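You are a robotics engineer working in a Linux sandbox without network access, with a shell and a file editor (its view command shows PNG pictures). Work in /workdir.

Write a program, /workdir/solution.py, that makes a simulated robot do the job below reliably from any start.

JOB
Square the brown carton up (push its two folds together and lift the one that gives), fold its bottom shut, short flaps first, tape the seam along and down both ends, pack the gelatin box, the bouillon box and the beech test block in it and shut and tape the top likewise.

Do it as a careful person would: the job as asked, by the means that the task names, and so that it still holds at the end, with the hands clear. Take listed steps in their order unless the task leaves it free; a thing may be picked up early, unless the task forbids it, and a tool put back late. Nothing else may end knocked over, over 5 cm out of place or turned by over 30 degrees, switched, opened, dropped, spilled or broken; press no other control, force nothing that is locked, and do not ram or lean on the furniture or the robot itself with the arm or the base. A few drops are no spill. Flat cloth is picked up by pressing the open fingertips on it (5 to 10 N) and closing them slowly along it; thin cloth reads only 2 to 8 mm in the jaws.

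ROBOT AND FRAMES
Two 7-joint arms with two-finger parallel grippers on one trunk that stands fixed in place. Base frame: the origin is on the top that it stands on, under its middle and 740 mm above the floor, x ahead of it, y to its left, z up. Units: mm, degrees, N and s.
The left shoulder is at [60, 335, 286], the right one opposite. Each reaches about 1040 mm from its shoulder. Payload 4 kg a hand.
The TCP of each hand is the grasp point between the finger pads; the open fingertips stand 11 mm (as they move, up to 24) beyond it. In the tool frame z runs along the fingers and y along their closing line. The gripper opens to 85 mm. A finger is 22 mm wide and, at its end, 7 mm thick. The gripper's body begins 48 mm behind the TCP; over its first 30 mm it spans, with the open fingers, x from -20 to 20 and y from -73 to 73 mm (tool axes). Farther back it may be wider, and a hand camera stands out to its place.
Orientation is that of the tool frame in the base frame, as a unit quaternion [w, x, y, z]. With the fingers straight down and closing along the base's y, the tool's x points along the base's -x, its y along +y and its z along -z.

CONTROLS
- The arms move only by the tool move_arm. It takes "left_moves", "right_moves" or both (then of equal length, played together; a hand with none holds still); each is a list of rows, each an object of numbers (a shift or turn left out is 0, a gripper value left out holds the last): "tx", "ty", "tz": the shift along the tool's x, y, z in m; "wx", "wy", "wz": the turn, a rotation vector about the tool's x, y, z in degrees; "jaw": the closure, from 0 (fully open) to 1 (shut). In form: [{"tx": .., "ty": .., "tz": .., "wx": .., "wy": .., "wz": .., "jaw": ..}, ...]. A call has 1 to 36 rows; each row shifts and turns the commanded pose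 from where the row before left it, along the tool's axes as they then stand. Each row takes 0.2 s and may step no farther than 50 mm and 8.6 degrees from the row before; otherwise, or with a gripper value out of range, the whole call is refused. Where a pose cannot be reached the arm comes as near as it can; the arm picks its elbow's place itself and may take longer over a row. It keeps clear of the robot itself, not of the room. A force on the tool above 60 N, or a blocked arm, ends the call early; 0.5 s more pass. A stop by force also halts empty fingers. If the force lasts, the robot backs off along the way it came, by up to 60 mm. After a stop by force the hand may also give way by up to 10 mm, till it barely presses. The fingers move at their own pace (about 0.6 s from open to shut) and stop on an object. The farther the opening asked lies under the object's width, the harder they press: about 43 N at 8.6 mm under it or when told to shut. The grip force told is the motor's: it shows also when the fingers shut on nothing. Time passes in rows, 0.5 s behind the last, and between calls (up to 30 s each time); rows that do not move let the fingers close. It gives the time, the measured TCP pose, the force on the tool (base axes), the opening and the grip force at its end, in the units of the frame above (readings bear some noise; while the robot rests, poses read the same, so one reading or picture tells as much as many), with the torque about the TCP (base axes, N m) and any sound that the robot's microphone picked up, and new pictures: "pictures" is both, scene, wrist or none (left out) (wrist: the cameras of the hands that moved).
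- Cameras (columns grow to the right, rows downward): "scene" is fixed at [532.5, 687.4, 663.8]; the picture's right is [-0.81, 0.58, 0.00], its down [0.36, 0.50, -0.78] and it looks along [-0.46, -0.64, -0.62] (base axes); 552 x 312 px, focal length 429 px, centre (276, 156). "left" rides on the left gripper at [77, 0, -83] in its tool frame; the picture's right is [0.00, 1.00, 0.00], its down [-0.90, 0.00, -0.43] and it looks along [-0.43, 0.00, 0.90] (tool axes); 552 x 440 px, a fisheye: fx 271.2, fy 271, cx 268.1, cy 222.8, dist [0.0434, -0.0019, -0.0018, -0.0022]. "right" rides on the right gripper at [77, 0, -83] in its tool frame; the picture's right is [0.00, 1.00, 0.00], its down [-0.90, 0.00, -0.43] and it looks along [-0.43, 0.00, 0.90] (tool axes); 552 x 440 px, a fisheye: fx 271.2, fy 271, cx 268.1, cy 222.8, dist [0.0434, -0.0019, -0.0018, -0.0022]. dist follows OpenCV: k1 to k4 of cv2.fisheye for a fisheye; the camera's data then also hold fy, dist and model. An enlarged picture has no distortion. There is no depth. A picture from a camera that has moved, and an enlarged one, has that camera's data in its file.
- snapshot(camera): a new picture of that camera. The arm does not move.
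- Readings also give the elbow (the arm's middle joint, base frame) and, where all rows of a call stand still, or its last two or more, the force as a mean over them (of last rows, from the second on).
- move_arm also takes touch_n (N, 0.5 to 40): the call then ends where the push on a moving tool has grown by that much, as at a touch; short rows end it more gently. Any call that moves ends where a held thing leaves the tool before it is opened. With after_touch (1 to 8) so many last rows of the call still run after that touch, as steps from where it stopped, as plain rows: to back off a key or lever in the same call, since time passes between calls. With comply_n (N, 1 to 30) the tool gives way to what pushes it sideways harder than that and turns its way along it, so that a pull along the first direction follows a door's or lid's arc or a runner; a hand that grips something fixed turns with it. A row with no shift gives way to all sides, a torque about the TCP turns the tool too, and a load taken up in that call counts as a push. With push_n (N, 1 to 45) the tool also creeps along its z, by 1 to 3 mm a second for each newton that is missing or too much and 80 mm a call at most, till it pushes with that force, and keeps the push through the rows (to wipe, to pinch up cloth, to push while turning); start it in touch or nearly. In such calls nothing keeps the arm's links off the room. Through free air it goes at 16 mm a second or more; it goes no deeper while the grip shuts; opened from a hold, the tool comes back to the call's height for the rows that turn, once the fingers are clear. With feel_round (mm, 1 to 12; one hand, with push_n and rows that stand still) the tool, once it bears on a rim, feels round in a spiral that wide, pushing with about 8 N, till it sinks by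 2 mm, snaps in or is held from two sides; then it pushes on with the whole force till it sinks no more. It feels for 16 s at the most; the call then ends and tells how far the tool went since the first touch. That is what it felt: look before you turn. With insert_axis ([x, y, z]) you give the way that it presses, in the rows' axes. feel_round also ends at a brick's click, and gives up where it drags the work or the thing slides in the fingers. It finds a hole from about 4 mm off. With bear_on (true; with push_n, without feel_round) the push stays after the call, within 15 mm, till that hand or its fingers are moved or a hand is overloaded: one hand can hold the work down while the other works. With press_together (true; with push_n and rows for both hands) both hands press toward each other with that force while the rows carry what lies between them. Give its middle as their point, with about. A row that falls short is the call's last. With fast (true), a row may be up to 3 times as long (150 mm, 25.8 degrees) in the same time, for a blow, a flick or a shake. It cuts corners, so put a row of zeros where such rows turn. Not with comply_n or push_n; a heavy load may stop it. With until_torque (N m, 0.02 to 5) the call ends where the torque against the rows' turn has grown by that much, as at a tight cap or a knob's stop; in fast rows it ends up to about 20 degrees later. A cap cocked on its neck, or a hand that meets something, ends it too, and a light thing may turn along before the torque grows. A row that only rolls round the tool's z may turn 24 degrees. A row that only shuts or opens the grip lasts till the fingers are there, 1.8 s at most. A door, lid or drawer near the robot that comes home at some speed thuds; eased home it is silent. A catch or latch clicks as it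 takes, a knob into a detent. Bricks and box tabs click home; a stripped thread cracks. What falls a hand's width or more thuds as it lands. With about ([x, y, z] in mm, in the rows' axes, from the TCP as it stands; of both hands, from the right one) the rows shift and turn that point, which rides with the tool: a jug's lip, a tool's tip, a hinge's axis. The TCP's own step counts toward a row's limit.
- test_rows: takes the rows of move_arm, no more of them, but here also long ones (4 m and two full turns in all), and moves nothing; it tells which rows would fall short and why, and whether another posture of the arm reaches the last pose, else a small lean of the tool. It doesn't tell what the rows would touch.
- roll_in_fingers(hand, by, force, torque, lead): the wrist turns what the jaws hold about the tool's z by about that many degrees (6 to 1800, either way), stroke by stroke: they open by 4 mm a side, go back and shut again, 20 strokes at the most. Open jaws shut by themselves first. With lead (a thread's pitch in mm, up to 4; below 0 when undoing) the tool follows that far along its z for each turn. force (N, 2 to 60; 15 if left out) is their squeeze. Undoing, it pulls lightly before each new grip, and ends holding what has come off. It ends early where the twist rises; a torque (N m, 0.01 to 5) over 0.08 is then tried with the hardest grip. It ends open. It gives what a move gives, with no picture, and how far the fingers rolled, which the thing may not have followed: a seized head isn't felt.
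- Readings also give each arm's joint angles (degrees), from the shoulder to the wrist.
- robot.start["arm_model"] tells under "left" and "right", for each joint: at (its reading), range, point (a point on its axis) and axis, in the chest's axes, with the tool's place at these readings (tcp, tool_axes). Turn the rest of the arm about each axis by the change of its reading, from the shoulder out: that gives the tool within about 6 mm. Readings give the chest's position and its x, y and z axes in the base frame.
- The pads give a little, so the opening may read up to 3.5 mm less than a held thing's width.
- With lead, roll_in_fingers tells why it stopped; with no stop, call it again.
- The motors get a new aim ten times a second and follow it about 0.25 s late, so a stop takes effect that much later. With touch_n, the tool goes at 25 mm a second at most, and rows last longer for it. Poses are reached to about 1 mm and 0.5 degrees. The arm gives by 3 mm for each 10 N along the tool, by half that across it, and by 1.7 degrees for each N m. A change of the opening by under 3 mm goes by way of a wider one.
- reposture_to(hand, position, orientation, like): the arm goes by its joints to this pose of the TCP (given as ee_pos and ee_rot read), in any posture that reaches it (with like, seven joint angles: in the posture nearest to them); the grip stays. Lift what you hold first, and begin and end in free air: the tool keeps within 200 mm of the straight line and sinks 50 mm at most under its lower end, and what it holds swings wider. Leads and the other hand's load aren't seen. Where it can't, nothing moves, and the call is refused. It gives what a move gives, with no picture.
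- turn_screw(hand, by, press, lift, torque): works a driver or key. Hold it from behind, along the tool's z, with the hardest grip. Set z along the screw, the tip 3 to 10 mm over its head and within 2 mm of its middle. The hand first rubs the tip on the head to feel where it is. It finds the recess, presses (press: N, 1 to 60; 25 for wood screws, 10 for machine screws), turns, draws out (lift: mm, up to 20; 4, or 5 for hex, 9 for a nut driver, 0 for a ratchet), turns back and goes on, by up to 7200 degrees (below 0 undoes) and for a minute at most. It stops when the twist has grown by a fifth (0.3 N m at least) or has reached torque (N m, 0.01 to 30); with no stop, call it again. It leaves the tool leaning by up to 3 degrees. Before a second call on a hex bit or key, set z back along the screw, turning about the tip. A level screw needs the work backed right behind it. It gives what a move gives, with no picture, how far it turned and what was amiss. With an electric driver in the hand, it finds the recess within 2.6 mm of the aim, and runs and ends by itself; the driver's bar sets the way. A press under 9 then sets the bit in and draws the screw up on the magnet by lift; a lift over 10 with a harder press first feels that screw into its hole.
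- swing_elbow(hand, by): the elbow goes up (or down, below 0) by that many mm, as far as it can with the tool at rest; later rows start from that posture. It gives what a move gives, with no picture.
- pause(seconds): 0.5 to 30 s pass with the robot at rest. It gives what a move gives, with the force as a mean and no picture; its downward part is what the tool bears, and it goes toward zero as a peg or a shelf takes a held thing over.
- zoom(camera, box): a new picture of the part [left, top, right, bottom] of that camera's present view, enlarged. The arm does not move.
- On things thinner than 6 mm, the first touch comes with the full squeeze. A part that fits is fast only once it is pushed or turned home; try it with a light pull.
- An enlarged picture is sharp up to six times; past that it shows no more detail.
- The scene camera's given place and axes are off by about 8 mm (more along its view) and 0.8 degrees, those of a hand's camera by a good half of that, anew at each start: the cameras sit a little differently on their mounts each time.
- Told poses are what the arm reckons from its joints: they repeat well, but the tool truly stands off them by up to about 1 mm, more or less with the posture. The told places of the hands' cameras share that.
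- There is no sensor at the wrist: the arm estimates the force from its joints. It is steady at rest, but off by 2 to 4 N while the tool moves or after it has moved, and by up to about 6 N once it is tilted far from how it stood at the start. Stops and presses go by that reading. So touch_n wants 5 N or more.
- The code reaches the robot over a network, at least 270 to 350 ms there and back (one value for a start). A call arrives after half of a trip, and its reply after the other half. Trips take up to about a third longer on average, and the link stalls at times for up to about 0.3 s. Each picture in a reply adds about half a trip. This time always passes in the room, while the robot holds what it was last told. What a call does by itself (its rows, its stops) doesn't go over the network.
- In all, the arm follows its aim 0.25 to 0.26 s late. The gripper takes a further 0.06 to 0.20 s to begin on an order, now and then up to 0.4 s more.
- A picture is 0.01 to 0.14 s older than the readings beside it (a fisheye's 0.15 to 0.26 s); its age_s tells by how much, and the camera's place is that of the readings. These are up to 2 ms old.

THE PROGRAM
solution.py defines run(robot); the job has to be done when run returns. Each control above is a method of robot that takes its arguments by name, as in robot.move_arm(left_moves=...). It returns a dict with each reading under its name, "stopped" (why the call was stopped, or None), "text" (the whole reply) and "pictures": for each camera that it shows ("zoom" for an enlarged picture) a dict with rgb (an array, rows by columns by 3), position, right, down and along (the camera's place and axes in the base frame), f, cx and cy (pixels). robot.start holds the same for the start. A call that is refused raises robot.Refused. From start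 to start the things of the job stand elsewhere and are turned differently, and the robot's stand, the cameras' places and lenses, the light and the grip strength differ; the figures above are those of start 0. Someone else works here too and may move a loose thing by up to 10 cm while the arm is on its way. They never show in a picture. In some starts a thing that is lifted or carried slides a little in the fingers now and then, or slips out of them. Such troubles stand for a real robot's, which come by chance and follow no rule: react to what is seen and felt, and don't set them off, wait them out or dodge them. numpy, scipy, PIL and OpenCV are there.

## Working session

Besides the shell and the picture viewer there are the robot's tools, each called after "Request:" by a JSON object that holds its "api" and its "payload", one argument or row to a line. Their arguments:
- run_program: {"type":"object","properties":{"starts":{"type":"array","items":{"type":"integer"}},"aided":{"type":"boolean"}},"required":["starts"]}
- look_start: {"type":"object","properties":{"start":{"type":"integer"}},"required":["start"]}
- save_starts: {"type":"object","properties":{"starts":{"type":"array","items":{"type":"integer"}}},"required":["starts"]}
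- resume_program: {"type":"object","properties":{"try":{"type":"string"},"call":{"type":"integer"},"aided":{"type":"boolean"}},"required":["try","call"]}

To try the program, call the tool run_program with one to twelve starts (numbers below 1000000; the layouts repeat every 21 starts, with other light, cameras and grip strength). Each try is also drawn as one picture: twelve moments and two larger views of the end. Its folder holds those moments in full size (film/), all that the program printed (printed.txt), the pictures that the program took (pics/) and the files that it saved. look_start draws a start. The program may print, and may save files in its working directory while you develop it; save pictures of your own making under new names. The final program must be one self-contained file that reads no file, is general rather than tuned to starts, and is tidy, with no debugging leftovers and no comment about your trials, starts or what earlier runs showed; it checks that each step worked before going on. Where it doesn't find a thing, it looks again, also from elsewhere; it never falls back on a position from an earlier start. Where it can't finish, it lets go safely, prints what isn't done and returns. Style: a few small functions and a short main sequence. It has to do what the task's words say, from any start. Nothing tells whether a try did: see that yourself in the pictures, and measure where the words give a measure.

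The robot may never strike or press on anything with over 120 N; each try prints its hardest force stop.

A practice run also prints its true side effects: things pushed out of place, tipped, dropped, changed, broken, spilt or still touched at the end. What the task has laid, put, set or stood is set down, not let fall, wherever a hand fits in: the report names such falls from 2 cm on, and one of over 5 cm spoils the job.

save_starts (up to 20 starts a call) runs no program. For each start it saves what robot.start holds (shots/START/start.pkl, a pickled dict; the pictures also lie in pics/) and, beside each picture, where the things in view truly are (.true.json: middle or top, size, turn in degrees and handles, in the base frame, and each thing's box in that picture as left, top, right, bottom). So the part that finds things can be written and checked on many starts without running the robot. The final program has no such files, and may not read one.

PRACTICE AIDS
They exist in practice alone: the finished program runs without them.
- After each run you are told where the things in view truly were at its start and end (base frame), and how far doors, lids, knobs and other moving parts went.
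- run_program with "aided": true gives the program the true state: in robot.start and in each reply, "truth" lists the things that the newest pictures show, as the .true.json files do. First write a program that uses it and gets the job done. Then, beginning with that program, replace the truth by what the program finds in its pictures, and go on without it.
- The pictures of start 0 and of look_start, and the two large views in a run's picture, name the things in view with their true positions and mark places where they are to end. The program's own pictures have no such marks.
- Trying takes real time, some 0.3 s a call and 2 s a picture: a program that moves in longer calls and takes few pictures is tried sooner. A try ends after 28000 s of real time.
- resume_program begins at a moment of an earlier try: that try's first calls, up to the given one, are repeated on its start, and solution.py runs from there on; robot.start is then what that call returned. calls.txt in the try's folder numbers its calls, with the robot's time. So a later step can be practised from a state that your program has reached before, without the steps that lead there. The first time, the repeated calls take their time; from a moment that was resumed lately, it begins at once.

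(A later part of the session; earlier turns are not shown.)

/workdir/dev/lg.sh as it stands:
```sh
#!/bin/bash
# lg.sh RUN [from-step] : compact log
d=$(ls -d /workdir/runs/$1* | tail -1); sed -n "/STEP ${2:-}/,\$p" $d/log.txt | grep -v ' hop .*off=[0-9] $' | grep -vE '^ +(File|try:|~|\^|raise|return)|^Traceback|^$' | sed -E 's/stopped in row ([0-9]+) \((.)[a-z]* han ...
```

Request:
{"api": "run_program", "payload": {
  "starts": [0,3,12,2],
  "aided": true
}}

```text
start 0: the program ran to its end; ended at 882 s after 302 calls; force stops 0; side effects: none; picture: runs/050_start0/film.png
truly, at the start (base frame, mm): brown carton middle [142.0, 80.0, 2.0], turned 90.0 degrees; gelatin box middle [57.0, -193.0, 15.0], turned -5.0 degrees; brown carton inside top [187.0, 80.0, 79.0], turned 90.0 degrees; bouillon box middle [163.0, -244.0, 16.0], turned 6.0 degrees; beech test block middle [262.0, -197.0, 18.0], turned 138.0 degrees; brown carton front bottom flap middle [231.0, 80.0, 2.0], turned to 0.0 degrees (shut 90.0, open 0.0); brown carton back bottom flap middle [231.0, 230.0, 11.0], turned to 0.0 degrees (shut 90.0, open 0.0); brown carton left bottom flap middle [227.0, 45.0, 8.0], turned to 0.0 degrees (shut 90.0, open 0.0); brown carton right bottom flap middle [227.0, 265.0, 4.0], turned to -0.0 degrees (shut 90.0, open 0.0)
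truly, at the end (base frame, mm): brown carton middle [228.0, -152.0, 127.0], turned -24.0 degrees; gelatin box middle [14.0, -158.0, 15.0], turned 135.0 degrees; bouillon box middle [257.0, -368.0, 16.0], turned 0.0 degrees; beech test block middle [-82.0, -98.0, 18.0], turned -45.0 degrees; brown carton front bottom flap middle [240.0, -124.0, 200.0], turned to 53.1 degrees (shut 90.0, open 0.0); brown carton right bottom flap middle [328.0, -112.0, 175.0], turned to 87.8 degrees (shut 90.0, open 0.0); brown carton right wall middle [362.0, -128.0, 127.0], turned to 89.1 degrees (shut 90.0, open 0.0); brown carton back bottom flap middle [280.0, -41.0, 200.0], turned to 53.2 degrees (shut 90.0, open 0.0); brown carton right top flap middle [362.0, -128.0, 42.0], turned to 0.0 degrees (shut 90.0, open 0.0); brown carton left bottom flap middle [193.0, -53.0, 175.0], turned to 87.8 degrees (shut 90.0, open 0.0)
truly, parts that move: brown carton front bottom flap turns from 90 (shut) to 0 (open) degrees: 0 at the start, -0.1 to 90.3 on the way, 53.1 at the end; brown carton back bottom flap turns from 90 (shut) to 0 (open) degrees: 0 at the start, 0 to 90.3 on the way, 53.2 at the end; brown carton left bottom flap turns from 90 (shut) to 0 (open) degrees: 0 at the start, 0 to 164.3 on the way, 87.8 at the end; brown carton right bottom flap turns from 90 (shut) to 0 (open) degrees: -0 at the start, -0 to 163.1 on the way, 87.8 at the end; brown carton back wall turns from 90 (shut) to 0 (open) degrees: 178 at the start, 45.1 to 178 on the way, 90.9 at the end; brown carton left wall turns from 90 (shut) to 0 (open) degrees: 2 at the start, 2 to 134.9 on the way, 89.1 at the end; brown carton right wall turns from 90 (shut) to 0 (open) degrees: 2 at the start, 2 to 134.9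 on the way, 89.1 at the end; brown carton back top flap turns from 90 (shut) to 0 (open) degrees: 0 at the start, -0.4 to 2.6 on the way, -0.2 at the end
Trying again: the fingers missed the bouillon box.
Trying again: the tape did not take on the carton.
FAILED 10 tape the bottom Failed('no arm can reach the tape gun')
reached 10 call 301 clock 882 real 1352

start 3: the program ran to its end; ended at 482 s after 167 calls; force stops 0; side effects: none; picture: runs/050_start3/film.png
truly, at the start (base frame, mm): brown carton middle [44.0, 157.0, 2.0], turned 135.0 degrees; gelatin box middle [281.0, -80.0, 15.0], turned -57.0 degrees; brown carton inside top [75.0, 189.0, 79.0], turned 135.0 degrees; bouillon box middle [110.0, -178.0, 16.0], turned 50.0 degrees; beech test block middle [321.0, 47.0, 18.0], turned -176.0 degrees; brown carton left bottom flap middle [129.0, 192.0, 8.0], turned to 0.0 degrees (shut 90.0, open 0.0); brown carton left wall middle [69.0, 132.0, 8.0], turned to 2.0 degrees (shut 90.0, open 0.0)
truly, at the end (base frame, mm): brown carton middle [223.0, -67.0, 2.0], turned 99.0 degrees; gelatin box middle [418.0, -96.0, 15.0], turned 0.0 degrees; brown carton inside top [267.0, -60.0, 79.0], turned 99.0 degrees; bouillon box middle [15.0, -174.0, 16.0], turned 135.0 degrees; beech test block middle [400.0, 0.0, 18.0], turned -91.0 degrees; brown carton back bottom flap middle [287.0, 94.0, 11.0], turned to 0.0 degrees (shut 90.0, open 0.0); brown carton back wall middle [200.0, 81.0, 11.0], turned to 178.0 degrees (shut 90.0, open 0.0)
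truly, parts that move: brown carton left bottom flap turns from 90 (shut) to 0 (open) degrees: 0 at the start, 0 to 0 on the way, 0 at the end; brown carton left wall turns from 90 (shut) to 0 (open) degrees: 2 at the start, 2 to 2 on the way, 2 at the end; brown carton front bottom flap turns from 90 (shut) to 0 (open) degrees: 0 at the start, 0 to 0.1 on the way, 0.1 at the end; brown carton left top flap turns from 90 (shut) to 0 (open) degrees: 0 at the start, 0 to 0 on the way, 0 at the end; brown carton back bottom flap turns from 90 (shut) to 0 (open) degrees: 0 at the start, 0 to 0 on the way, 0 at the end; brown carton front top flap turns from 90 (shut) to 0 (open) degrees: 0 at the start, 0 to 0.2 on the way, 0.2 at the end; brown carton back top flap turns from 90 (shut) to 0 (open) degrees: 0 at the start, 0 to 0 on the way, 0 at the end; brown carton back wall turns from 90 (shut) to 0 (open) degrees: 178 at the start, 178 to 178 on the way, 178 at the end
Trying again: the flat carton does not follow the fingers.
FAILED 4 bring the carton within reach Failed('the flat carton does not follow the fingers')
reached 4 call 167 clock 481 real 623

start 12: the program ran to its end; ended at 479 s after 171 calls; force stops 0; side effects: none; picture: runs/050_start12/film.png
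truly, at the start (base frame, mm): brown carton middle [99.0, 123.0, 2.0], turned 123.0 degrees; gelatin box middle [85.0, -157.0, 15.0], turned 148.0 degrees; brown carton inside top [137.0, 147.0, 79.0], turned 123.0 degrees; bouillon box middle [300.0, -28.0, 16.0], turned 61.0 degrees; beech test block middle [194.0, -123.0, 18.0], turned 129.0 degrees; brown carton left bottom flap middle [190.0, 140.0, 8.0], turned to 0.0 degrees (shut 90.0, open 0.0); brown carton front bottom flap middle [174.0, 172.0, 2.0], turned to 0.0 degrees (shut 90.0, open 0.0); brown carton left wall middle [119.0, 94.0, 8.0], turned to 2.0 degrees (shut 90.0, open 0.0); brown carton back bottom flap middle [92.0, 297.0, 11.0], turned to 0.0 degrees (shut 90.0, open 0.0)
truly, at the end (base frame, mm): brown carton middle [227.0, -65.0, 2.0], turned 101.0 degrees; gelatin box middle [415.0, -96.0, 15.0], turned -180.0 degrees; brown carton inside top [270.0, -56.0, 79.0], turned 101.0 degrees; bouillon box middle [417.0, -16.0, 16.0], turned 179.0 degrees; beech test block middle [33.0, -176.0, 18.0], turned 90.0 degrees; brown carton back bottom flap middle [285.0, 100.0, 11.0], turned to 0.0 degrees (shut 90.0, open 0.0); brown carton back wall middle [197.0, 82.0, 11.0], turned to 178.0 degrees (shut 90.0, open 0.0)
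truly, parts that move: brown carton left bottom flap turns from 90 (shut) to 0 (open) degrees: 0 at the start, 0 to 0 on the way, 0 at the end; brown carton front bottom flap turns from 90 (shut) to 0 (open) degrees: 0 at the start, 0 to 0.1 on the way, 0.1 at the end; brown carton left wall turns from 90 (shut) to 0 (open) degrees: 2 at the start, 2 to 2 on the way, 2 at the end; brown carton back bottom flap turns from 90 (shut) to 0 (open) degrees: 0 at the start, 0 to 0 on the way, 0 at the end; brown carton left top flap turns from 90 (shut) to 0 (open) degrees: 0 at the start, 0 to 0 on the way, 0 at the end; brown carton back wall turns from 90 (shut) to 0 (open) degrees: 178 at the start, 178 to 178 on the way, 178 at the end; brown carton front top flap turns from 90 (shut) to 0 (open) degrees: 0 at the start, 0 to 0.1 on the way, 0.1 at the end; brown carton back top flap turns from 90 (shut) to 0 (open) degrees: 0 at the start, 0 to 0 on the way, 0 at the end
Trying again: the flat carton does not follow the fingers.
FAILED 4 bring the carton within reach Failed('the flat carton does not follow the fingers')
reached 4 call 171 clock 478 real 604

start 2: the program ran to its end; ended at 493 s after 163 calls; force stops 0; side effects: loan bouillon broken; picture: runs/050_start2/film.png
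truly, at the start (base frame, mm): brown carton middle [164.0, -35.0, 2.0], turned -85.0 degrees; gelatin box middle [317.0, 240.0, 15.0], turned 72.0 degrees; brown carton inside top [120.0, -39.0, 79.0], turned -85.0 degrees; bouillon box middle [62.0, 139.0, 16.0], turned 95.0 degrees; beech test block middle [119.0, 230.0, 18.0], turned 38.0 degrees; carton leaflet middle [514.0, -6.0, 133.0], turned -89.0 degrees; brown carton front top flap middle [253.0, -27.0, 2.0], turned to 0.0 degrees (shut 90.0, open 0.0); brown carton left top flap middle [246.0, 8.0, 8.0], turned to 0.0 degrees (shut 90.0, open 0.0); brown carton back top flap middle [266.0, -176.0, 11.0], turned to 0.0 degrees (shut 90.0, open 0.0); brown carton left wall middle [161.0, 0.0, 8.0], turned to 2.0 degrees (shut 90.0, open 0.0); brown carton back wall middle [177.0, -184.0, 11.0], turned to 178.0 degrees (shut 90.0, open 0.0); brown carton left bottom flap middle [76.0, -8.0, 8.0], turned to 0.0 degrees (shut 90.0, open 0.0)
truly, at the end (base frame, mm): gelatin box middle [353.0, 273.0, 15.0], turned -90.0 degrees; brown carton inside top [195.0, 100.0, 79.0], turned -93.0 degrees; bouillon box middle [63.0, 164.0, 12.0], turned -135.0 degrees; beech test block middle [240.0, 371.0, 18.0], turned 180.0 degrees; brown carton back top flap middle [321.0, -40.0, 74.0], turned to 0.0 degrees (shut 90.0, open 0.0); brown carton back wall middle [232.0, -35.0, 74.0], turned to 152.9 degrees (shut 90.0, open 0.0); brown carton back bottom flap middle [144.0, -31.0, 74.0], turned to 0.0 degrees (shut 90.0, open 0.0); brown carton right top flap middle [315.0, -84.0, 36.0], turned to -0.0 degrees (shut 90.0, open 0.0); brown carton right wall middle [230.0, -80.0, 36.0], turned to 27.1 degrees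 (shut 90.0, open 0.0); brown carton left top flap middle [326.0, 138.0, 40.0], turned to 0.0 degrees (shut 90.0, open 0.0); carton leaflet middle [514.0, -6.0, 133.0], turned -89.0 degrees; brown carton left wall middle [241.0, 142.0, 40.0], turned to 27.1 degrees (shut 90.0, open 0.0); brown carton right bottom flap middle [145.0, -75.0, 36.0], turned to 0.0 degrees (shut 90.0, open 0.0); brown carton left bottom flap middle [156.0, 146.0, 40.0], turned to 0.0 degrees (shut 90.0, open 0.0)
truly, parts that move: brown carton front top flap turns from 90 (shut) to 0 (open) degrees: 0 at the start, 0 to 0.3 on the way, 0.3 at the end; brown carton left top flap turns from 90 (shut) to 0 (open) degrees: 0 at the start, 0 to 0 on the way, 0 at the end; brown carton back top flap turns from 90 (shut) to 0 (open) degrees: 0 at the start, 0 to 0 on the way, 0 at the end; brown carton left wall turns from 90 (shut) to 0 (open) degrees: 2 at the start, 2 to 27.1 on the way, 27.1 at the end; brown carton back wall turns from 90 (shut) to 0 (open) degrees: 178 at the start, 152.9 to 178 on the way, 152.9 at the end; brown carton left bottom flap turns from 90 (shut) to 0 (open) degrees: 0 at the start, 0 to 0 on the way, 0 at the end; brown carton back bottom flap turns from 90 (shut) to 0 (open) degrees: 0 at the start, 0 to 0 on the way, 0 at the end; brown carton front bottom flap turns from 90 (shut) to 0 (open) degrees: 0 at the start, 0 to 0.2 on the way, 0.2 at the end
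Trying again: the carton does not stay open.
FAILED 6 square it up Failed('the carton does not stay open')
reached 6 call 163 clock 492 real 672
```

```bash
cd /workdir; bash dev/lg.sh 050_start0 2 | sed -n '1,45p'; echo ......; bash dev/lg.sh 050_start0 10
```

```text
STEP 2 move the bouillon box out of the way: call 37 clock 125 real 145
 #41 t=138 l[349.6 420.3 380.1] F[3 0 1] w=85.3/0 r[350.3 -419.9 380.2] F[2 0 -1] w=85.3/0
see bouillon box [43] q=[0.88, 0.0] at [162. -244.5] -174.8 [] ERR [1. 0.4] -0.8 true []
 #44 t=146 r[163. -243.7 142.1] F[4 1 0] w=77.9/0
 #45 t=152 r[161.2 -244.5 31.6] F[3 1 0] w=77.9/0
 #46 t=154 r[161.2 -244.4 31.8] F[4 0 0] w=50.0/0
 #47 t=155 r[161.3 -244.4 31.8] F[4 0 0] w=45.9/0
 #48 t=157 r[161.3 -244.7 32.3] F[4 0 0] w=43.2/0
 #49 t=158 r[161.3 -244.7 32.2] F[4 0 0] w=40.1/0
MISHAP Failed('the fingers missed the bouillon box')
 #50 t=161 l[350.2 420.1 450.] F[1 -2 0] w=85.3/0
 #51 t=163 r[201.6 -240.7 89.5] F[1 0 2] w=40.1/0
 #54 t=170 l[349.6 419.7 379.7] F[1 -2 1] w=85.3/0 r[349.7 -420.4 380.] F[1 0 -1] w=85.3/0
see carton [56, 58, 60, 62, 65, 67, 69, 71] q=[0.97, 0.0] at [141. 155.] 90.0 [2. 0. 0.] ERR [0. 1.] 0.0 true [2. 0. 0.]
see tape gun [56, 58, 60, 62, 65, 67, 69, 71] q=[0.78, -0.22] at [180.3 533.1] -170.5 [] ERR [2.5 1.1] -0.5 true []
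see gelatin box [56, 58, 60, 62, 65, 67, 69, 71] q=[0.88, 0.0] at [13.5 -159.5] 136.3 [] ERR [-0.7 1.4] 1.3 true []
see bouillon box [56, 58, 60, 62, 65, 67, 69, 71] q=[0.78, 0.0] at [167. -330.5] -169.8 [] ERR [0.2 1.5] 1.2 true []
see beech test block [56, 58, 60, 62, 65, 67, 69, 71] q=[0.8, 0.0] at [262.5 -197.5] -129.8 [] ERR [0. 0.7] 2.2 true []
see bouillon box [74] q=[0.89, 0.0] at [167. -329.] -170.8 [] ERR [0. 0.] 0.2 true []
 #75 t=229 r[167.2 -330.5 141.6] F[2 -2 0] w=78.5/0
 #76 t=234 r[166.1 -329.1 32.1] F[2 2 0] w=78.5/0
 #77 t=236 r[166.2 -329.2 32.3] F[2 2 0] w=50.3/0
 #78 t=238 r[166.2 -329.2 32.3] F[2 1 1] w=46.2/0
 #79 t=240 r[166.2 -329.1 32.3] F[2 1 1] w=44.5/5
 #80 t=242 r[166.3 -329.1 32.5] F[3 1 0] w=43.2/15
 #81 t=244 r[166.4 -329. 142.5] F[2 0 -3] w=43.2/15
 #83 t=250 r[255.6 -368.1 54.1] F[6 1 -2] w=43.2/14
 #84 t=253 r[256.2 -367.7 32.7] F[2 1 0] w=43.2/15 TOUCH r10
 #85 t=254 r[256.2 -367.7 32.6] F[2 1 1] w=51.7/0
 #86 t=256 r[255.5 -367.6 143.2] F[2 0 -1] w=51.7/0
see bouillon box [87] q=[0.88, 0.0] at [257.5 -368.] -179.8 [] ERR [-0.5 0.] 0.3 true []
STEP 3 move the beech test block out of the way: call 87 clock 256 real 298
 #89 t=262 l[349.6 419.9 380.1] F[1 0 0] w=85.3/0 r[350.3 -419.9 379.5] F[1 1 -1] w=85.3/0
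see beech test block [92] q=[0.88, 0.0] at [261.5 -199.5] -131.5 [] ERR [2.2 1.3] 0.5 true []
 #93 t=280 l[261.4 -199.4 34.8] F[0 -1 1] w=85.3/0
 #94 t=282 l[261.6 -199.5 34.9] F[1 -1 0] w=64.3/0
 #95 t=284 l[261.5 -199.4 34.8] F[1 -1 0] w=60.5/0
 #96 t=286 l[261.5 -199.4 34.9] F[1 -1 1] w=59.8/9
 #97 t=288 l[261.5 -199.4 35.] F[1 -1 0] w=59.8/24
 #98 t=290 l[261.3 -199.7 145.] F[1 0 0] w=59.8/24
 #104 t=305 l[-80. -96.1 56.5] F[1 -1 0] w=59.8/24
 #105 t=308 l[-80.3 -96. 34.9] F[1 0 1] w=59.8/24 TOUCH l10
 #106 t=309 l[-80.4 -96. 34.8] F[0 0 0] w=68.0/0
 #107 t=311 l[-79.7 -95.8 145.5] F[1 -1 0] w=68.0/0
see beech test block [108] q=[0.86, 0.0] at [-81.5 -94.5] 45.0 [] ERR [2.8 2.1] -0.0 true []
......
STEP 10 tape the bottom: call 240 clock 687 real 959
 #243 t=697 l[350.1 419.8 379.9] F[1 0 0] w=85.3/0 r[350. -419.4 379.5] F[2 2 0] w=85.3/0
see tape gun [249] q=[0.92, -0.1] at [183.3 535.1] -170.0 [] ERR [-0.8 -0.4] -0.0 true []
 #250 t=713 l[152.4 528.2 140.4] F[-1 0 -1] w=54.4/0
 #251 t=719 l[155.5 530.1 30.6] F[-2 0 0] w=54.4/0
 #252 t=720 l[155.5 530. 30.8] F[-1 -1 1] w=22.1/42
 #253 t=722 l[155.6 529.7 140.9] F[0 0 -5] w=22.1/43
see carton [255] q=[0.97, -0.05] at [233.5 -89.] 0.2 [88.8 90. 45.] ERR [-1. 0.] -0.7 true [88.6 87.8 44.5]
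 #256 t=736 r[302.7 -94.4 194.2] F[3 3 13] w=86.7/5
 REFUSED left [301. -110. 545.] [-11. 68. -123. 86. -150. -54. -46.] it found no way there; nothing moved
 #261 t=751 l[113.9 -88.6 329.1] F[0 1 -2] w=22.1/43
 #262 t=753 l[138.8 -88.7 327.6] F[-7 2 -3] w=22.1/43
 #263 t=756 l[141.8 -88.1 371.5] F[-7 2 -4] w=22.1/43
 #264 t=759 l[150.1 -89.3 393.9] F[-3 0 0] w=22.1/42
 #265 t=760 l[161.4 -90.1 394.8] F[-1 0 9] w=22.1/43
 #266 t=763 l[206.4 -89.8 395.1] F[-2 0 4] w=22.1/43
 #267 t=766 l[255.9 -88.8 395.] F[-2 1 5] w=22.1/42
 #268 t=768 l[255.4 -88.7 469.7] F[-2 1 -3] w=22.1/43
MISHAP Failed('the tape did not take on the carton')
 #269 t=770 r[318.6 -110.6 218.7] F[3 2 0] w=85.3/1 stopped in row 6 (right hand): the held thing left the tool; the commanded pose is now the
 #270 t=772 r[334.6 -125.5 244.1] F[4 1 -1] w=85.3/0
 #275 t=788 l[155.8 529.8 52.9] F[-2 -1 -4] w=22.1/42
 #276 t=791 l[156.1 531. 30.6] F[-2 0 0] w=22.1/42 TOUCH l10
 #277 t=792 l[155.5 530.2 30.6] F[-1 -1 0] w=30.3/0
 #278 t=795 l[155.4 530.1 140.9] F[-1 0 -1] w=30.3/0
 #280 t=803 l[350.2 420.1 379.6] F[0 -1 1] w=85.3/0 r[350.1 -419.5 379.3] F[-1 2 2] w=85.3/0
see carton [285, 287, 289, 291, 294, 296, 298, 300] q=[0.96, -0.05] at [260.5 -82.5] -24.8 [91. 90. 54.] ERR [0.2 -0.3] -0.8 true [89.1 87.8 53.2]
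see tape gun [285, 287, 289, 291, 294, 296, 298, 300] q=[0.81, -0.24] at [179.3 535.6] -170.8 [] ERR [3.4 0.4] -0.8 true []
see gelatin box [285, 287, 289, 291, 294, 296, 298, 300] q=[0.88, 0.0] at [13. -160.] 136.3 [] ERR [-0.7 2.1] 1.3 true []
see bouillon box [285, 287, 289, 291, 294, 296, 298, 300] q=[0.72, 0.01] at [257.5 -367.5] -178.5 [] ERR [-0.5 -0.5] 1.5 true []
see beech test block [285, 287, 289, 291, 294, 296, 298, 300] q=[0.79, 0.0] at [-81.5 -98.5] 49.8 [] ERR [0. -0.7] 4.8 true []
 grip = first((grip for grip in grips if arms.can(h, from_above(gun.pose @ grip))
 and arms.can(h, Taping(scene, grip).outline())), "the tape gun")
<run_path>.Failed: no arm can reach the tape gun
```

```bash
cd /workdir; bash dev/lg.sh 050_start3 4; echo; bash dev/lg.sh 049_start3 4
```

```text
STEP 4 bring the carton within reach: call 73 clock 215 real 262
 #75 t=221 l[350.1 420.6 379.6] F[-1 0 0] w=85.2/0 r[349.9 -420. 379.7] F[-4 -1 -2] w=85.2/0
see carton [79] q=[0.97, 0.0] at [-11. 216.] 135.8 [2. 0. 0.] ERR [5.7 -2.8] 0.8 true [2. 0. 0.]
 #80 t=235 r[-9.5 210.9 32.] F[0 -1 1] w=85.2/0
 #81 t=237 r[-8.8 210.6 22.3] F[0 -4 15] w=85.6/0
 #82 t=244 r[213. 4.6 21.] F[-7 4 15] w=87.2/2
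 #83 t=246 r[215.5 0.5 114.] F[-1 0 -1] w=85.2/0
see carton [85, 87] q=[0.96, 0.0] at [209. 11.5] 99.5 [2. 0. 0.] ERR [-0.5 -0.9] -0.5 true [2. 0. 0.]
see carton [91] q=[0.98, 0.0] at [208. 16.5] 100.2 [2. 0. 0.] ERR [4.6 -0.8] 0.2 true [2. 0. 0.]
 #92 t=275 l[209.5 12.2 31.7] F[-1 -1 0] w=85.2/0
 #93 t=277 l[208.9 11.2 22.6] F[-2 3 25] w=85.6/0
 #94 t=279 l[212.7 1. 21.8] F[-5 5 21] w=86.8/1
 #95 t=280 l[215.2 0.3 113.4] F[-2 -1 1] w=85.2/0
see carton [97, 99] q=[0.96, 0.0] at [211. 9.] 99.0 [2. 0. 0.] ERR [0. -1.] -1.0 true [2. 0. 0.]
see carton [103] q=[0.97, 0.0] at [209. 14.] 99.5 [2. 0. 0.] ERR [5.3 0.1] -0.5 true [2. 0. 0.]
 #104 t=305 l[210.9 9.1 32.] F[-2 -1 0] w=85.2/0
 #105 t=307 l[211.1 8.9 22.6] F[-2 4 24] w=85.6/1
 #106 t=309 l[212.4 1.8 21.7] F[-6 5 23] w=86.8/1
 #107 t=310 l[214.9 0.1 113.6] F[0 0 -1] w=85.2/0
see carton [109, 111] q=[0.96, 0.0] at [211. 8.5] 98.7 [2. 0. 0.] ERR [0.3 -2.1] -1.3 true [2. 0. 0.]
MISHAP Failed('the flat carton does not follow the fingers')
 #112 t=321 l[307.8 81.5 509.6] F[-1 -2 -1] w=85.2/0
 #113 t=323 r[308. -258.1 510.3] F[-2 0 -1] w=85.2/0
see carton [117, 119, 121, 123, 126, 128, 130, 132] q=[0.96, 0.0] at [210. 8.5] 99.2 [2. 0. 0.] ERR [0.5 -1.1] -0.8 true [2. 0. 0.]
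see tape gun [117, 119, 121, 123, 126, 128, 130, 132] q=[0.72, -0.1] at [-243.2 506.1] -124.3 []
see gelatin box [117, 119, 121, 123, 126, 128, 130, 132] q=[0.83, 0.02] at [417.5 -95.5] 0.5 [] ERR [-0.5 0.5] 0.5 true []
see bouillon box [117, 119, 121, 123, 126, 128, 130, 132] q=[0.81, 0.0] at [15.5 -175.] -42.3 [] ERR [1.1 -0.4] 2.7 true []
see beech test block [117, 119, 121, 123, 126, 128, 130, 132] q=[0.75, 0.01] at [399.5 0.] 0.8 [] ERR [-0.5 -0.] 1.7 true []
see carton [135] q=[0.98, 0.0] at [210.5 14.5] 99.5 [2. 0. 0.] ERR [6.3 -2.7] -0.5 true [2. 0. 0.]
 #136 t=408 l[210.3 8.9 31.8] F[-1 -1 1] w=85.2/0
 #137 t=410 l[210.1 8.5 22.6] F[-2 5 25] w=85.6/1
 #138 t=411 l[212.4 1.6 21.8] F[-5 6 21] w=86.8/1
 #139 t=413 l[214.8 0.3 114.] F[0 0 -1] w=85.2/0
see carton [141, 143] q=[0.96, 0.0] at [212. 8.5] 98.7 [2. 0. 0.] ERR [0.3 -0.8] -0.3 true [2. 0. 0.]
see carton [147] q=[0.97, 0.0] at [211.5 13.] 99.5 [2. 0. 0.] ERR [4.9 -1.] 0.5 true [2. 0. 0.]
 #148 t=438 l[212.1 8.9 32.] F[-2 -1 0] w=85.2/0
 #149 t=440 l[211.4 8.4 22.8] F[-5 2 23] w=85.6/1
 #150 t=442 l[213.1 1.7 21.6] F[-4 6 22] w=86.8/1
 #151 t=443 l[214.8 0.3 114.] F[-2 0 -1] w=85.2/0
see carton [153, 155] q=[0.96, 0.0] at [213. 8.] 98.5 [2. 0. 0.] ERR [0.7 -1.9] -0.5 true [2. 0. 0.]
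see carton [159] q=[0.98, 0.0] at [211. 13.5] 99.0 [2. 0. 0.] ERR [6.4 -0.7] -0.0 true [2. 0. 0.]
 #160 t=468 l[213.4 8.4 31.8] F[-1 -1 0] w=85.2/0
 #161 t=470 l[213. 7.6 22.6] F[-2 4 23] w=85.6/0
 #162 t=472 l[213.9 1. 21.6] F[-4 6 21] w=87.2/2
 #163 t=473 l[214.8 0.5 114.] F[0 0 0] w=85.2/0
see carton [165, 167] q=[0.96, 0.0] at [213. 7.5] 98.2 [2. 0. 0.] ERR [0.2 -1.8] -0.8 true [2. 0. 0.]
<run_path>.Failed: the flat carton does not follow the fingers

STEP 4 bring the carton within reach: call 73 clock 212 real 0
 #75 t=218 l[350. 420.5 379.9] F[-1 0 1] w=85.2/0 r[350.4 -419.9 380.2] F[-2 -1 0] w=85.2/0
see carton [79] q=[0.97, 0.0] at [-3.5 207.5] 135.2 [2. 0. 0.] ERR [-5.7 -2.1] 0.2 true [2. 0. 0.]
 #80 t=232 r[-9.6 211.1 31.7] F[-4 -1 0] w=85.2/0
 #81 t=234 r[-9.1 211.8 22.5] F[0 -3 16] w=85.6/1
 #82 t=241 r[210.7 4.7 21.3] F[-10 6 17] w=86.8/2
 #83 t=243 r[215. -0.8 113.5] F[-2 1 0] w=85.2/0
see carton [85, 87] q=[0.97, 0.0] at [209.5 4.] 92.2 [2. 0. 0.] ERR [0. -2.4] -0.8 true [2. 0. 0.]
```

```bash
cd /workdir; bash dev/lg.sh 050_start2 2 | sed -n '1,22p'; echo ...;  bash dev/lg.sh 050_start2 5
```

```text
STEP 2 move the bouillon box out of the way: call 37 clock 128 real 156
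 #41 t=143 l[350.4 419.9 380.1] F[1 -2 -1] w=85.3/0 r[349.9 -420.3 380.2] F[1 -1 0] w=85.3/0
see bouillon box [45] q=[0.8, 0.0] at [62. 138.5] -86.2 [] ERR [0.5 -0.] -1.2 true []
 #46 t=157 r[61.2 139.4 142.] F[2 2 -3] w=78.5/0
 #47 t=163 r[61.8 138.3 31.5] F[1 0 -3] w=77.9/0
 #48 t=165 r[62.2 138.4 31.7] F[0 0 -2] w=50.0/0
 #49 t=166 r[62.2 138.4 31.7] F[0 0 -2] w=46.2/0
 #50 t=168 r[62.2 138.4 31.8] F[0 0 -2] w=44.9/3
 #51 t=170 r[62.2 138.4 32.] F[0 0 -2] w=43.9/10
 #52 t=172 r[61.8 138.5 142.1] F[0 1 -2] w=43.9/9
 #54 t=183 r[31.8 175.8 53.4] F[0 2 -3] w=43.9/9
 #55 t=186 r[32.6 176.3 31.9] F[1 0 -2] w=43.5/9 TOUCH r10
 #56 t=187 r[32.4 176.3 32.1] F[1 1 -1] w=51.3/0
 #57 t=189 r[31.7 176.1 142.1] F[1 -1 -2] w=51.3/0
see bouillon box [58] q=[0.91, 0.0] at [32. 175.] 44.5 [] ERR [0. -1.4] -0.5 true []
STEP 3 move the beech test block out of the way: call 58 clock 189 real 229
 #61 t=200 l[350.4 419.9 380.1] F[0 -1 -1] w=85.3/0 r[350.1 -420. 380.4] F[0 0 -2] w=85.3/0
see beech test block [63] q=[0.9, 0.0] at [117.5 231.5] -51.5 [] ERR [-2.1 -0.3] 0.5 true []
 #64 t=211 l[117. 231.8 35.3] F[0 1 0] w=85.3/0
 #65 t=213 l[116.8 232. 35.1] F[0 1 0] w=64.3/0
 #66 t=215 l[116.8 232.1 35.2] F[0 1 0] w=60.5/1
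 #67 t=216 l[116.8 232.1 35.2] F[0 1 1] w=59.8/5
...
STEP 5 push the carton open: call 88 clock 271 real 328
 #89 t=273 l[305.3 239.1 442.1] F[-1 0 -1] w=0.0/16 r[305.8 -63.3 442.4] F[2 1 -2] w=0.0/11
see carton [92, 93] q=[0.72, 0.0] at [236.5 -4.] -90.7 [2. 0. 0.] ERR [2.1 -0.2] 0.3 true [2. 0. 0.]
 #94 t=284 l[253.1 207. 23.3] F[1 -1 1] w=0.0/16 r[240.1 -215.8 22.4] F[-1 2 0] w=0.0/11
 #95 t=287 l[253.6 191.7 23.9] F[1 27 2] w=0.0/10 r[239.3 -198.4 24.] F[-1 -25 1] w=0.0/10
 #96 t=290 r[235.5 -194. 63.4] F[0 -26 4] w=0.0/10
 #97 t=298 l[253.8 208.7 23.3] F[1 -2 0] w=0.0/16 r[236.5 -207.4 66.6] F[-1 -1 -2] w=0.0/11
 #98 t=300 l[253.1 208.4 113.2] F[1 0 0] w=0.0/16 r[236.7 -207.3 157.4] F[0 0 -2] w=0.0/11
see carton [100, 102] q=[0.97, 0.0] at [233.4 3.5] -92.2 [25.8 0. 0.] ERR [1.4 -1.2] -0.2 true [26.4 0. 0.]
STEP 6 square it up: call 102 clock 307 real 397
see carton [106, 107] q=[0.89, 0.01] at [235.4 4.] -91.7 [25.5 0. 0.] ERR [0.8 0.7] 0.3 true [26.4 0. 0.]
 #108 t=324 l[110.8 94.1 37.2] F[1 -2 16] w=0.0/16 r[232.3 -207.7 61.2] F[1 1 -2] w=0.0/11
 #109 t=326 l[110.9 94.1 27.9] F[1 -2 30] w=0.0/16
 #110 t=331 r[242.3 22.7 132.] F[0 0 -2] w=0.0/11
 #111 t=333 r[243.3 48.8 107.1] F[1 0 -3] w=0.0/12
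 #112 t=336 r[232.5 -125.9 148.1] F[1 2 -2] w=0.0/11
 #113 t=338 l[110.6 94.3 34.] F[-3 -1 5] w=0.0/16 r[232.2 -126.1 208.9] F[0 0 -2] w=0.0/12
 #114 t=339 l[69.2 110.7 53.2] F[0 -1 -4] w=0.0/16
see carton [117, 119] q=[0.97, 0.0] at [234.5 17.] -92.7 [26.5 0. 0.]
MISHAP Failed('the carton does not stay open')
 #120 t=354 l[305.5 239.4 442.4] F[0 -1 -1] w=11.9/0
 #121 t=356 l[313.1 257.4 509.5] F[0 -1 -1] w=11.9/0
 #122 t=358 r[305. -63.4 442.5] F[1 -1 -2] w=11.9/0
 #123 t=360 r[313. -81.6 509.5] F[0 -2 -2] w=11.9/0
 #126 t=370 l[349.8 420.1 379.6] F[1 0 1] w=84.7/0 r[349.7 -419.9 380.] F[2 2 -2] w=85.3/0
see carton [128, 130, 132, 134, 139, 141, 143, 145] q=[0.96, 0.0] at [235.5 17.] -92.2 [26.8 0. 0.] ERR [0.3 0.] 0.8 true [27.1 0. 0.]
see tape gun [128, 130, 132, 134, 139, 141, 143, 145] q=[0.67, -0.06] at [107.5 -498.4] -10.8 [] ERR [-3.4 -0.8] -1.8 true []
see gelatin box [128, 130, 132, 134, 139, 141, 143, 145] q=[0.8, 0.02] at [352.5 272.] 89.7 [] ERR [-1. 0.5] -0.3 true []
see bouillon box [128, 130, 132, 134, 139, 141, 143, 145] q=[0.72, 0.0] at [53.5 168.5] 44.5 [] ERR [1.4 -0.7] -0.5 true []
see beech test block [128, 130, 132, 134, 139, 141, 143, 145] q=[0.69, 0.0] at [241. 370.] 91.0 [] ERR [-1. -1.] 1.0 true []
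 #146 t=445 l[350. 420.3 380.2] F[0 0 0] w=0.0/15 r[338.6 -148.8 380.2] F[0 1 -1] w=0.0/16
see carton [150, 151] q=[0.89, 0.01] at [236.5 16.5] -92.2 [26.2 0. 0.] ERR [0.7 1.] 0.8 true [27.1 0. 0.]
 #152 t=463 l[113. 107.3 35.] F[-3 0 8] w=0.0/15 r[233.9 -195. 63.6] F[0 0 -2] w=0.0/17
 #153 t=464 l[113.4 107.3 27.8] F[0 -2 30] w=0.0/15
 #154 t=469 r[244.3 35.8 131.5] F[-1 0 -3] w=0.0/16
 #155 t=472 r[245.5 61.8 106.8] F[0 2 1] w=0.0/16
 #156 t=475 r[234.5 -113.7 148.2] F[0 1 -2] w=0.0/17
 #157 t=476 l[113. 107.4 33.9] F[-1 1 6] w=0.0/15 r[234. -113.1 208.8] F[2 0 -3] w=0.0/16
 #158 t=478 l[70.9 123.4 53.6] F[0 1 -2] w=0.0/16
see carton [160, 163] q=[0.97, 0.0] at [235.1 30.4] -93.0 [26.5 0. 0.] ERR [0.9 -0.3] 0.0 true [27.1 0. 0.]
<run_path>.Failed: the carton does not stay open
```

```bash
cd /workdir; bash dev/lg.sh 046_start0 10 | sed -n '1,32p'; echo; grep -n -A12 'STEP 10' runs/046_start0/log.txt | grep hop | cut -c1-140; sed -n '/STEP 10/,/STEP 11/p' runs/046_start0/log.txt | grep hop | cut -c1-140; echo; sed -n '/STEP 10/,/MISHAP/p' runs/050_start0/log.txt | grep hop | cut -c1-140; bash dev/lg.sh 047_start0 10 | sed -n '1,25p'
```

```text
STEP 10 tape the bottom: call 196 clock 583 real 0
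 #199 t=592 l[349.6 420.4 379.8] F[1 -1 0] w=85.3/0 r[349.9 -419.7 379.5] F[1 0 0] w=85.3/0
see tape gun [205] q=[0.92, -0.07] at [178. 534.1] -169.5 [] ERR [4.7 -0.3] 0.5 true []
 #206 t=610 l[155.3 529.2 30.5] F[-1 0 0] w=54.4/0
 #207 t=611 l[155.3 529.2 30.9] F[-1 0 1] w=22.1/43
 #208 t=613 l[155.9 529.8 141.4] F[-1 0 -6] w=22.1/43
see carton [214, 215] q=[0.97, -0.08] at [241.6 -88.] 0.8 [91.2 87.8 45.1] ERR [0.3 2.] -0.2 true [88.7 88. 44.]
 #216 t=629 r[307.4 -93.1 249.8] F[2 0 1] w=85.3/0
 #217 t=632 r[309.6 -93.2 193.3] F[4 2 12] w=86.7/5
 #218 t=635 l[119.8 -89.5 329.] F[0 0 -2] w=22.1/43
 #219 t=637 l[143.8 -90. 328.9] F[-7 -1 -2] w=22.1/43
 #220 t=640 l[148.6 -89. 374.8] F[-6 -1 -5] w=22.1/43 heard: rip, rip
 #221 t=641 l[152.4 -89.5 375.5] F[-8 0 -4] w=22.1/43
 #222 t=643 l[159.4 -89.9 394.3] F[-3 0 2] w=22.1/42 heard: rip
 #223 t=644 l[170.4 -89.4 394.2] F[-3 0 8] w=22.1/42
 #224 t=647 l[214.8 -88.3 394.3] F[-3 0 9] w=22.1/43 heard: rip, rip
 #225 t=650 l[265.4 -87.8 394.4] F[-3 1 10] w=22.1/43 heard: rip
 #226 t=652 r[308. -93.8 197.4] F[2 0 -2] w=85.3/0 stopped in row 3 (right hand): the held thing left the tool; the commanded pose is now the
 #227 t=654 r[308.6 -93. 228.4] F[2 2 -4] w=85.3/0
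 #228 t=656 r[262.8 -149.2 216.3] F[1 -1 0] w=17.7/0
 #229 t=658 r[263.3 -148.2 204.] F[2 1 21] w=17.7/1
 #230 t=661 l[314.7 -86.7 392.3] F[-3 0 1] w=22.1/43 heard: rip
 #231 t=666 l[410.4 -84.8 372.3] F[-1 0 5] w=22.1/43 heard: rip, rip
 #232 t=670 l[496.4 -82.9 333.9] F[-3 2 4] w=22.1/43 heard: rip, rip
 #233 t=673 l[513.8 -83.1 318.4] F[-1 1 -4] w=22.1/43
 #234 t=675 l[507. -81.9 321.9] F[5 1 -4] w=22.1/42 heard: rip
 #235 t=676 l[502.7 -81.6 322.4] F[9 0 -3] w=22.1/42
 #236 t=679 l[500.5 -81.3 281.2] F[9 2 -2] w=22.1/43 heard: rip
 #237 t=680 l[479.2 -82.6 296.1] F[9 0 -5] w=22.4/43
 #238 t=681 l[462.4 -82.1 307.9] F[11 0 -4] w=22.4/43 heard: snap
 #239 t=684 l[498.6 -84.3 305.5] F[-1 0 -3] w=22.4/43
 #240 t=685 l[500.7 -83.3 405.1] F[0 1 -3] w=22.4/43

2-  #197 t=587 hop l[350 420 380] q=[ -93   21 -101   93   20   91  -54] off=2 
3-  #198 t=591 hop r[ 350 -420  380] q=[ -90   25 -104   93   24   93  -59] off=2 
5-  #200 t=596 hop l[536 298 426] q=[-85  25 -84  98 -23  49 -41] off=2 
6-  #201 t=599 hop l[668 489 412] q=[-78  31 -70 105 -62   5 -31] off=1 
7-  #202 t=602 hop l[487 668 176] q=[ -70   35  -52  111 -105  -37  -19] off=2 
8-  #203 t=604 hop l[305 630 108] q=[ -67   38  -45  114 -126  -59  -12] off=2 
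9-  #204 t=607 hop l[151 528 141] q=[ -64   41  -39  117 -146  -82   -8] off=0 
  #197 t=587 hop l[350 420 380] q=[ -93   21 -101   93   20   91  -54] off=2 
  #198 t=591 hop r[ 350 -420  380] q=[ -90   25 -104   93   24   93  -59] off=2 
  #200 t=596 hop l[536 298 426] q=[-85  25 -84  98 -23  49 -41] off=2 
  #201 t=599 hop l[668 489 412] q=[-78  31 -70 105 -62   5 -31] off=1 
  #202 t=602 hop l[487 668 176] q=[ -70   35  -52  111 -105  -37  -19] off=2 
  #203 t=604 hop l[305 630 108] q=[ -67   38  -45  114 -126  -59  -12] off=2 
  #204 t=607 hop l[151 528 141] q=[ -64   41  -39  117 -146  -82   -8] off=0 
  #209 t=617 hop r[307 -91 315] q=[-31  36 -75  97  -4  77 -83] off=3 
  #210 t=620 hop l[342 310 209] q=[ -42   29  -74  114 -149  -74  -18] off=2 
  #211 t=623 hop l[191  30 316] q=[ -20   20 -112  112 -149  -68  -34] off=1 
  #212 t=624 hop l[138 -16 339] q=[ -12   35 -116  110 -148  -64  -48] off=0 
  #213 t=626 hop l[119 -88 432] q=[ -13   41 -126  110 -135  -51  -39] off=0 
  #242 t=691 hop r[ 350 -421  380] q=[ -94   19 -100   93   19   90  -51] off=0 
  #244 t=695 hop l[493 263 205] q=[ -36   58  -79   81 -144  -88   -2] off=2 
  #245 t=698 hop l[154 530 141] q=[ -69   44  -47  115 -144  -86  -13] off=2 
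  #250 t=709 hop r[ 299 -239  442] q=[ -80   22 -112   87    3   99  -98] off=2 
  #252 t=712 hop l[383 331 244] q=[ -44   40  -78   98 -148  -91   10] off=2 
  #253 t=714 hop l[299  63 443] q=[ -19   39 -113   80 -150  -98   30] off=0 

  #241 t=692 hop l[350 420 380] q=[ -93   20 -100   93   20   91  -53] off=2 
  #242 t=696 hop r[ 350 -420  380] q=[ -90   25 -104   93   24   93  -59] off=2 
  #244 t=700 hop l[539 300 429] q=[-85  24 -84  98 -24  49 -40] off=2 
  #245 t=704 hop l[668 494 415] q=[-79  31 -71 105 -61   4 -32] off=2 
  #246 t=707 hop l[488 670 177] q=[ -70   35  -52  110 -106  -37  -19] off=2 
  #247 t=709 hop l[306 632 108] q=[ -67   38  -45  113 -127  -60  -12] off=2 
  #248 t=711 hop l[152 528 141] q=[ -64   41  -39  116 -146  -82   -8] off=0 
  #254 t=728 hop r[296 -90 305] q=[-10  39 -78  88  16  93 -69] off=3 
  #257 t=742 hop l[298  54 362] q=[ -24   54 -106   90 -159  -84  -43] off=2 
  #258 t=745 hop l[297 -46 437] q=[ -17   61 -114   88 -155  -69  -44] off=1 
  #259 t=746 hop l[ 302 -110  546] q=[ -11   68 -123   86 -150  -54  -47] off=0 
  #260 t=749 hop l[114 -89 431] q=[ -12   41 -126  110 -135  -50  -39] off=1 
STEP 10 tape the bottom: call 212 clock 612 real 841
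 #215 t=622 l[350. 420.1 380.3] F[0 -1 0] w=85.3/0 r[350. -420. 379.6] F[0 0 2] w=84.7/0
see tape gun [221] q=[0.92, -0.07] at [178. 533.6] -169.8 [] ERR [4.7 0.2] 0.2 true []
 #222 t=639 l[150. 528.1 140.9] F[-2 -1 -2] w=54.4/0
 #223 t=644 l[150.7 528.3 30.5] F[-2 0 0] w=54.4/0
 #224 t=646 l[150.8 528.3 30.8] F[-1 1 2] w=22.1/43
 #225 t=648 l[150.1 528. 141.1] F[-1 0 -4] w=22.1/43
see carton [230, 231] q=[0.98, -0.08] at [236.5 -88.5] -0.2 [91. 90. 46.] ERR [-0.1 1.5] -0.2 true [88.8 87.9 44.4]
 #232 t=664 r[303.3 -98.3 249.5] F[3 1 -1] w=84.7/0
 #233 t=668 r[303.6 -99.1 199.4] F[6 3 28] w=86.0/4
 #234 t=670 l[115.1 -86.6 329.6] F[-1 1 -3] w=22.1/43
 #235 t=672 l[139.3 -87.2 327.9] F[-10 1 -4] w=22.1/43
 #236 t=673 l[142.2 -87.2 327.5] F[-11 2 -4] w=22.1/43
 #237 t=676 l[148.8 -87.3 376.4] F[-2 1 -3] w=22.1/44 heard: rip
 #238 t=678 l[157.4 -87.4 376.3] F[-6 1 -2] w=22.1/43
 #239 t=679 l[161.5 -87.5 377.] F[-7 3 -1] w=22.1/43
 #240 t=681 l[169.9 -88.4 392.7] F[-1 -1 -4] w=22.1/42
 #241 t=682 l[180.2 -88.6 390.3] F[-1 0 0] w=22.1/43
 #242 t=683 l[180.2 -88.9 390.1] F[-1 1 8] w=22.1/43
 #243 t=686 l[224.9 -90.6 390.] F[-3 1 7] w=22.1/42
 #244 t=689 l[274.6 -91.8 390.] F[-2 1 9] w=22.1/43 heard: snap
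 #245 t=692 r[304.7 -100. 228.2] F[5 -1 -3] w=84.7/0
 #246 t=694 r[255.5 -153.2 216.6] F[6 2 -2] w=17.3/0
 #247 t=696 r[256.5 -151.4 203.1] F[4 1 18] w=17.7/1
 #248 t=699 l[324.7 -93.3 387.8] F[-3 1 6] w=22.1/43
```

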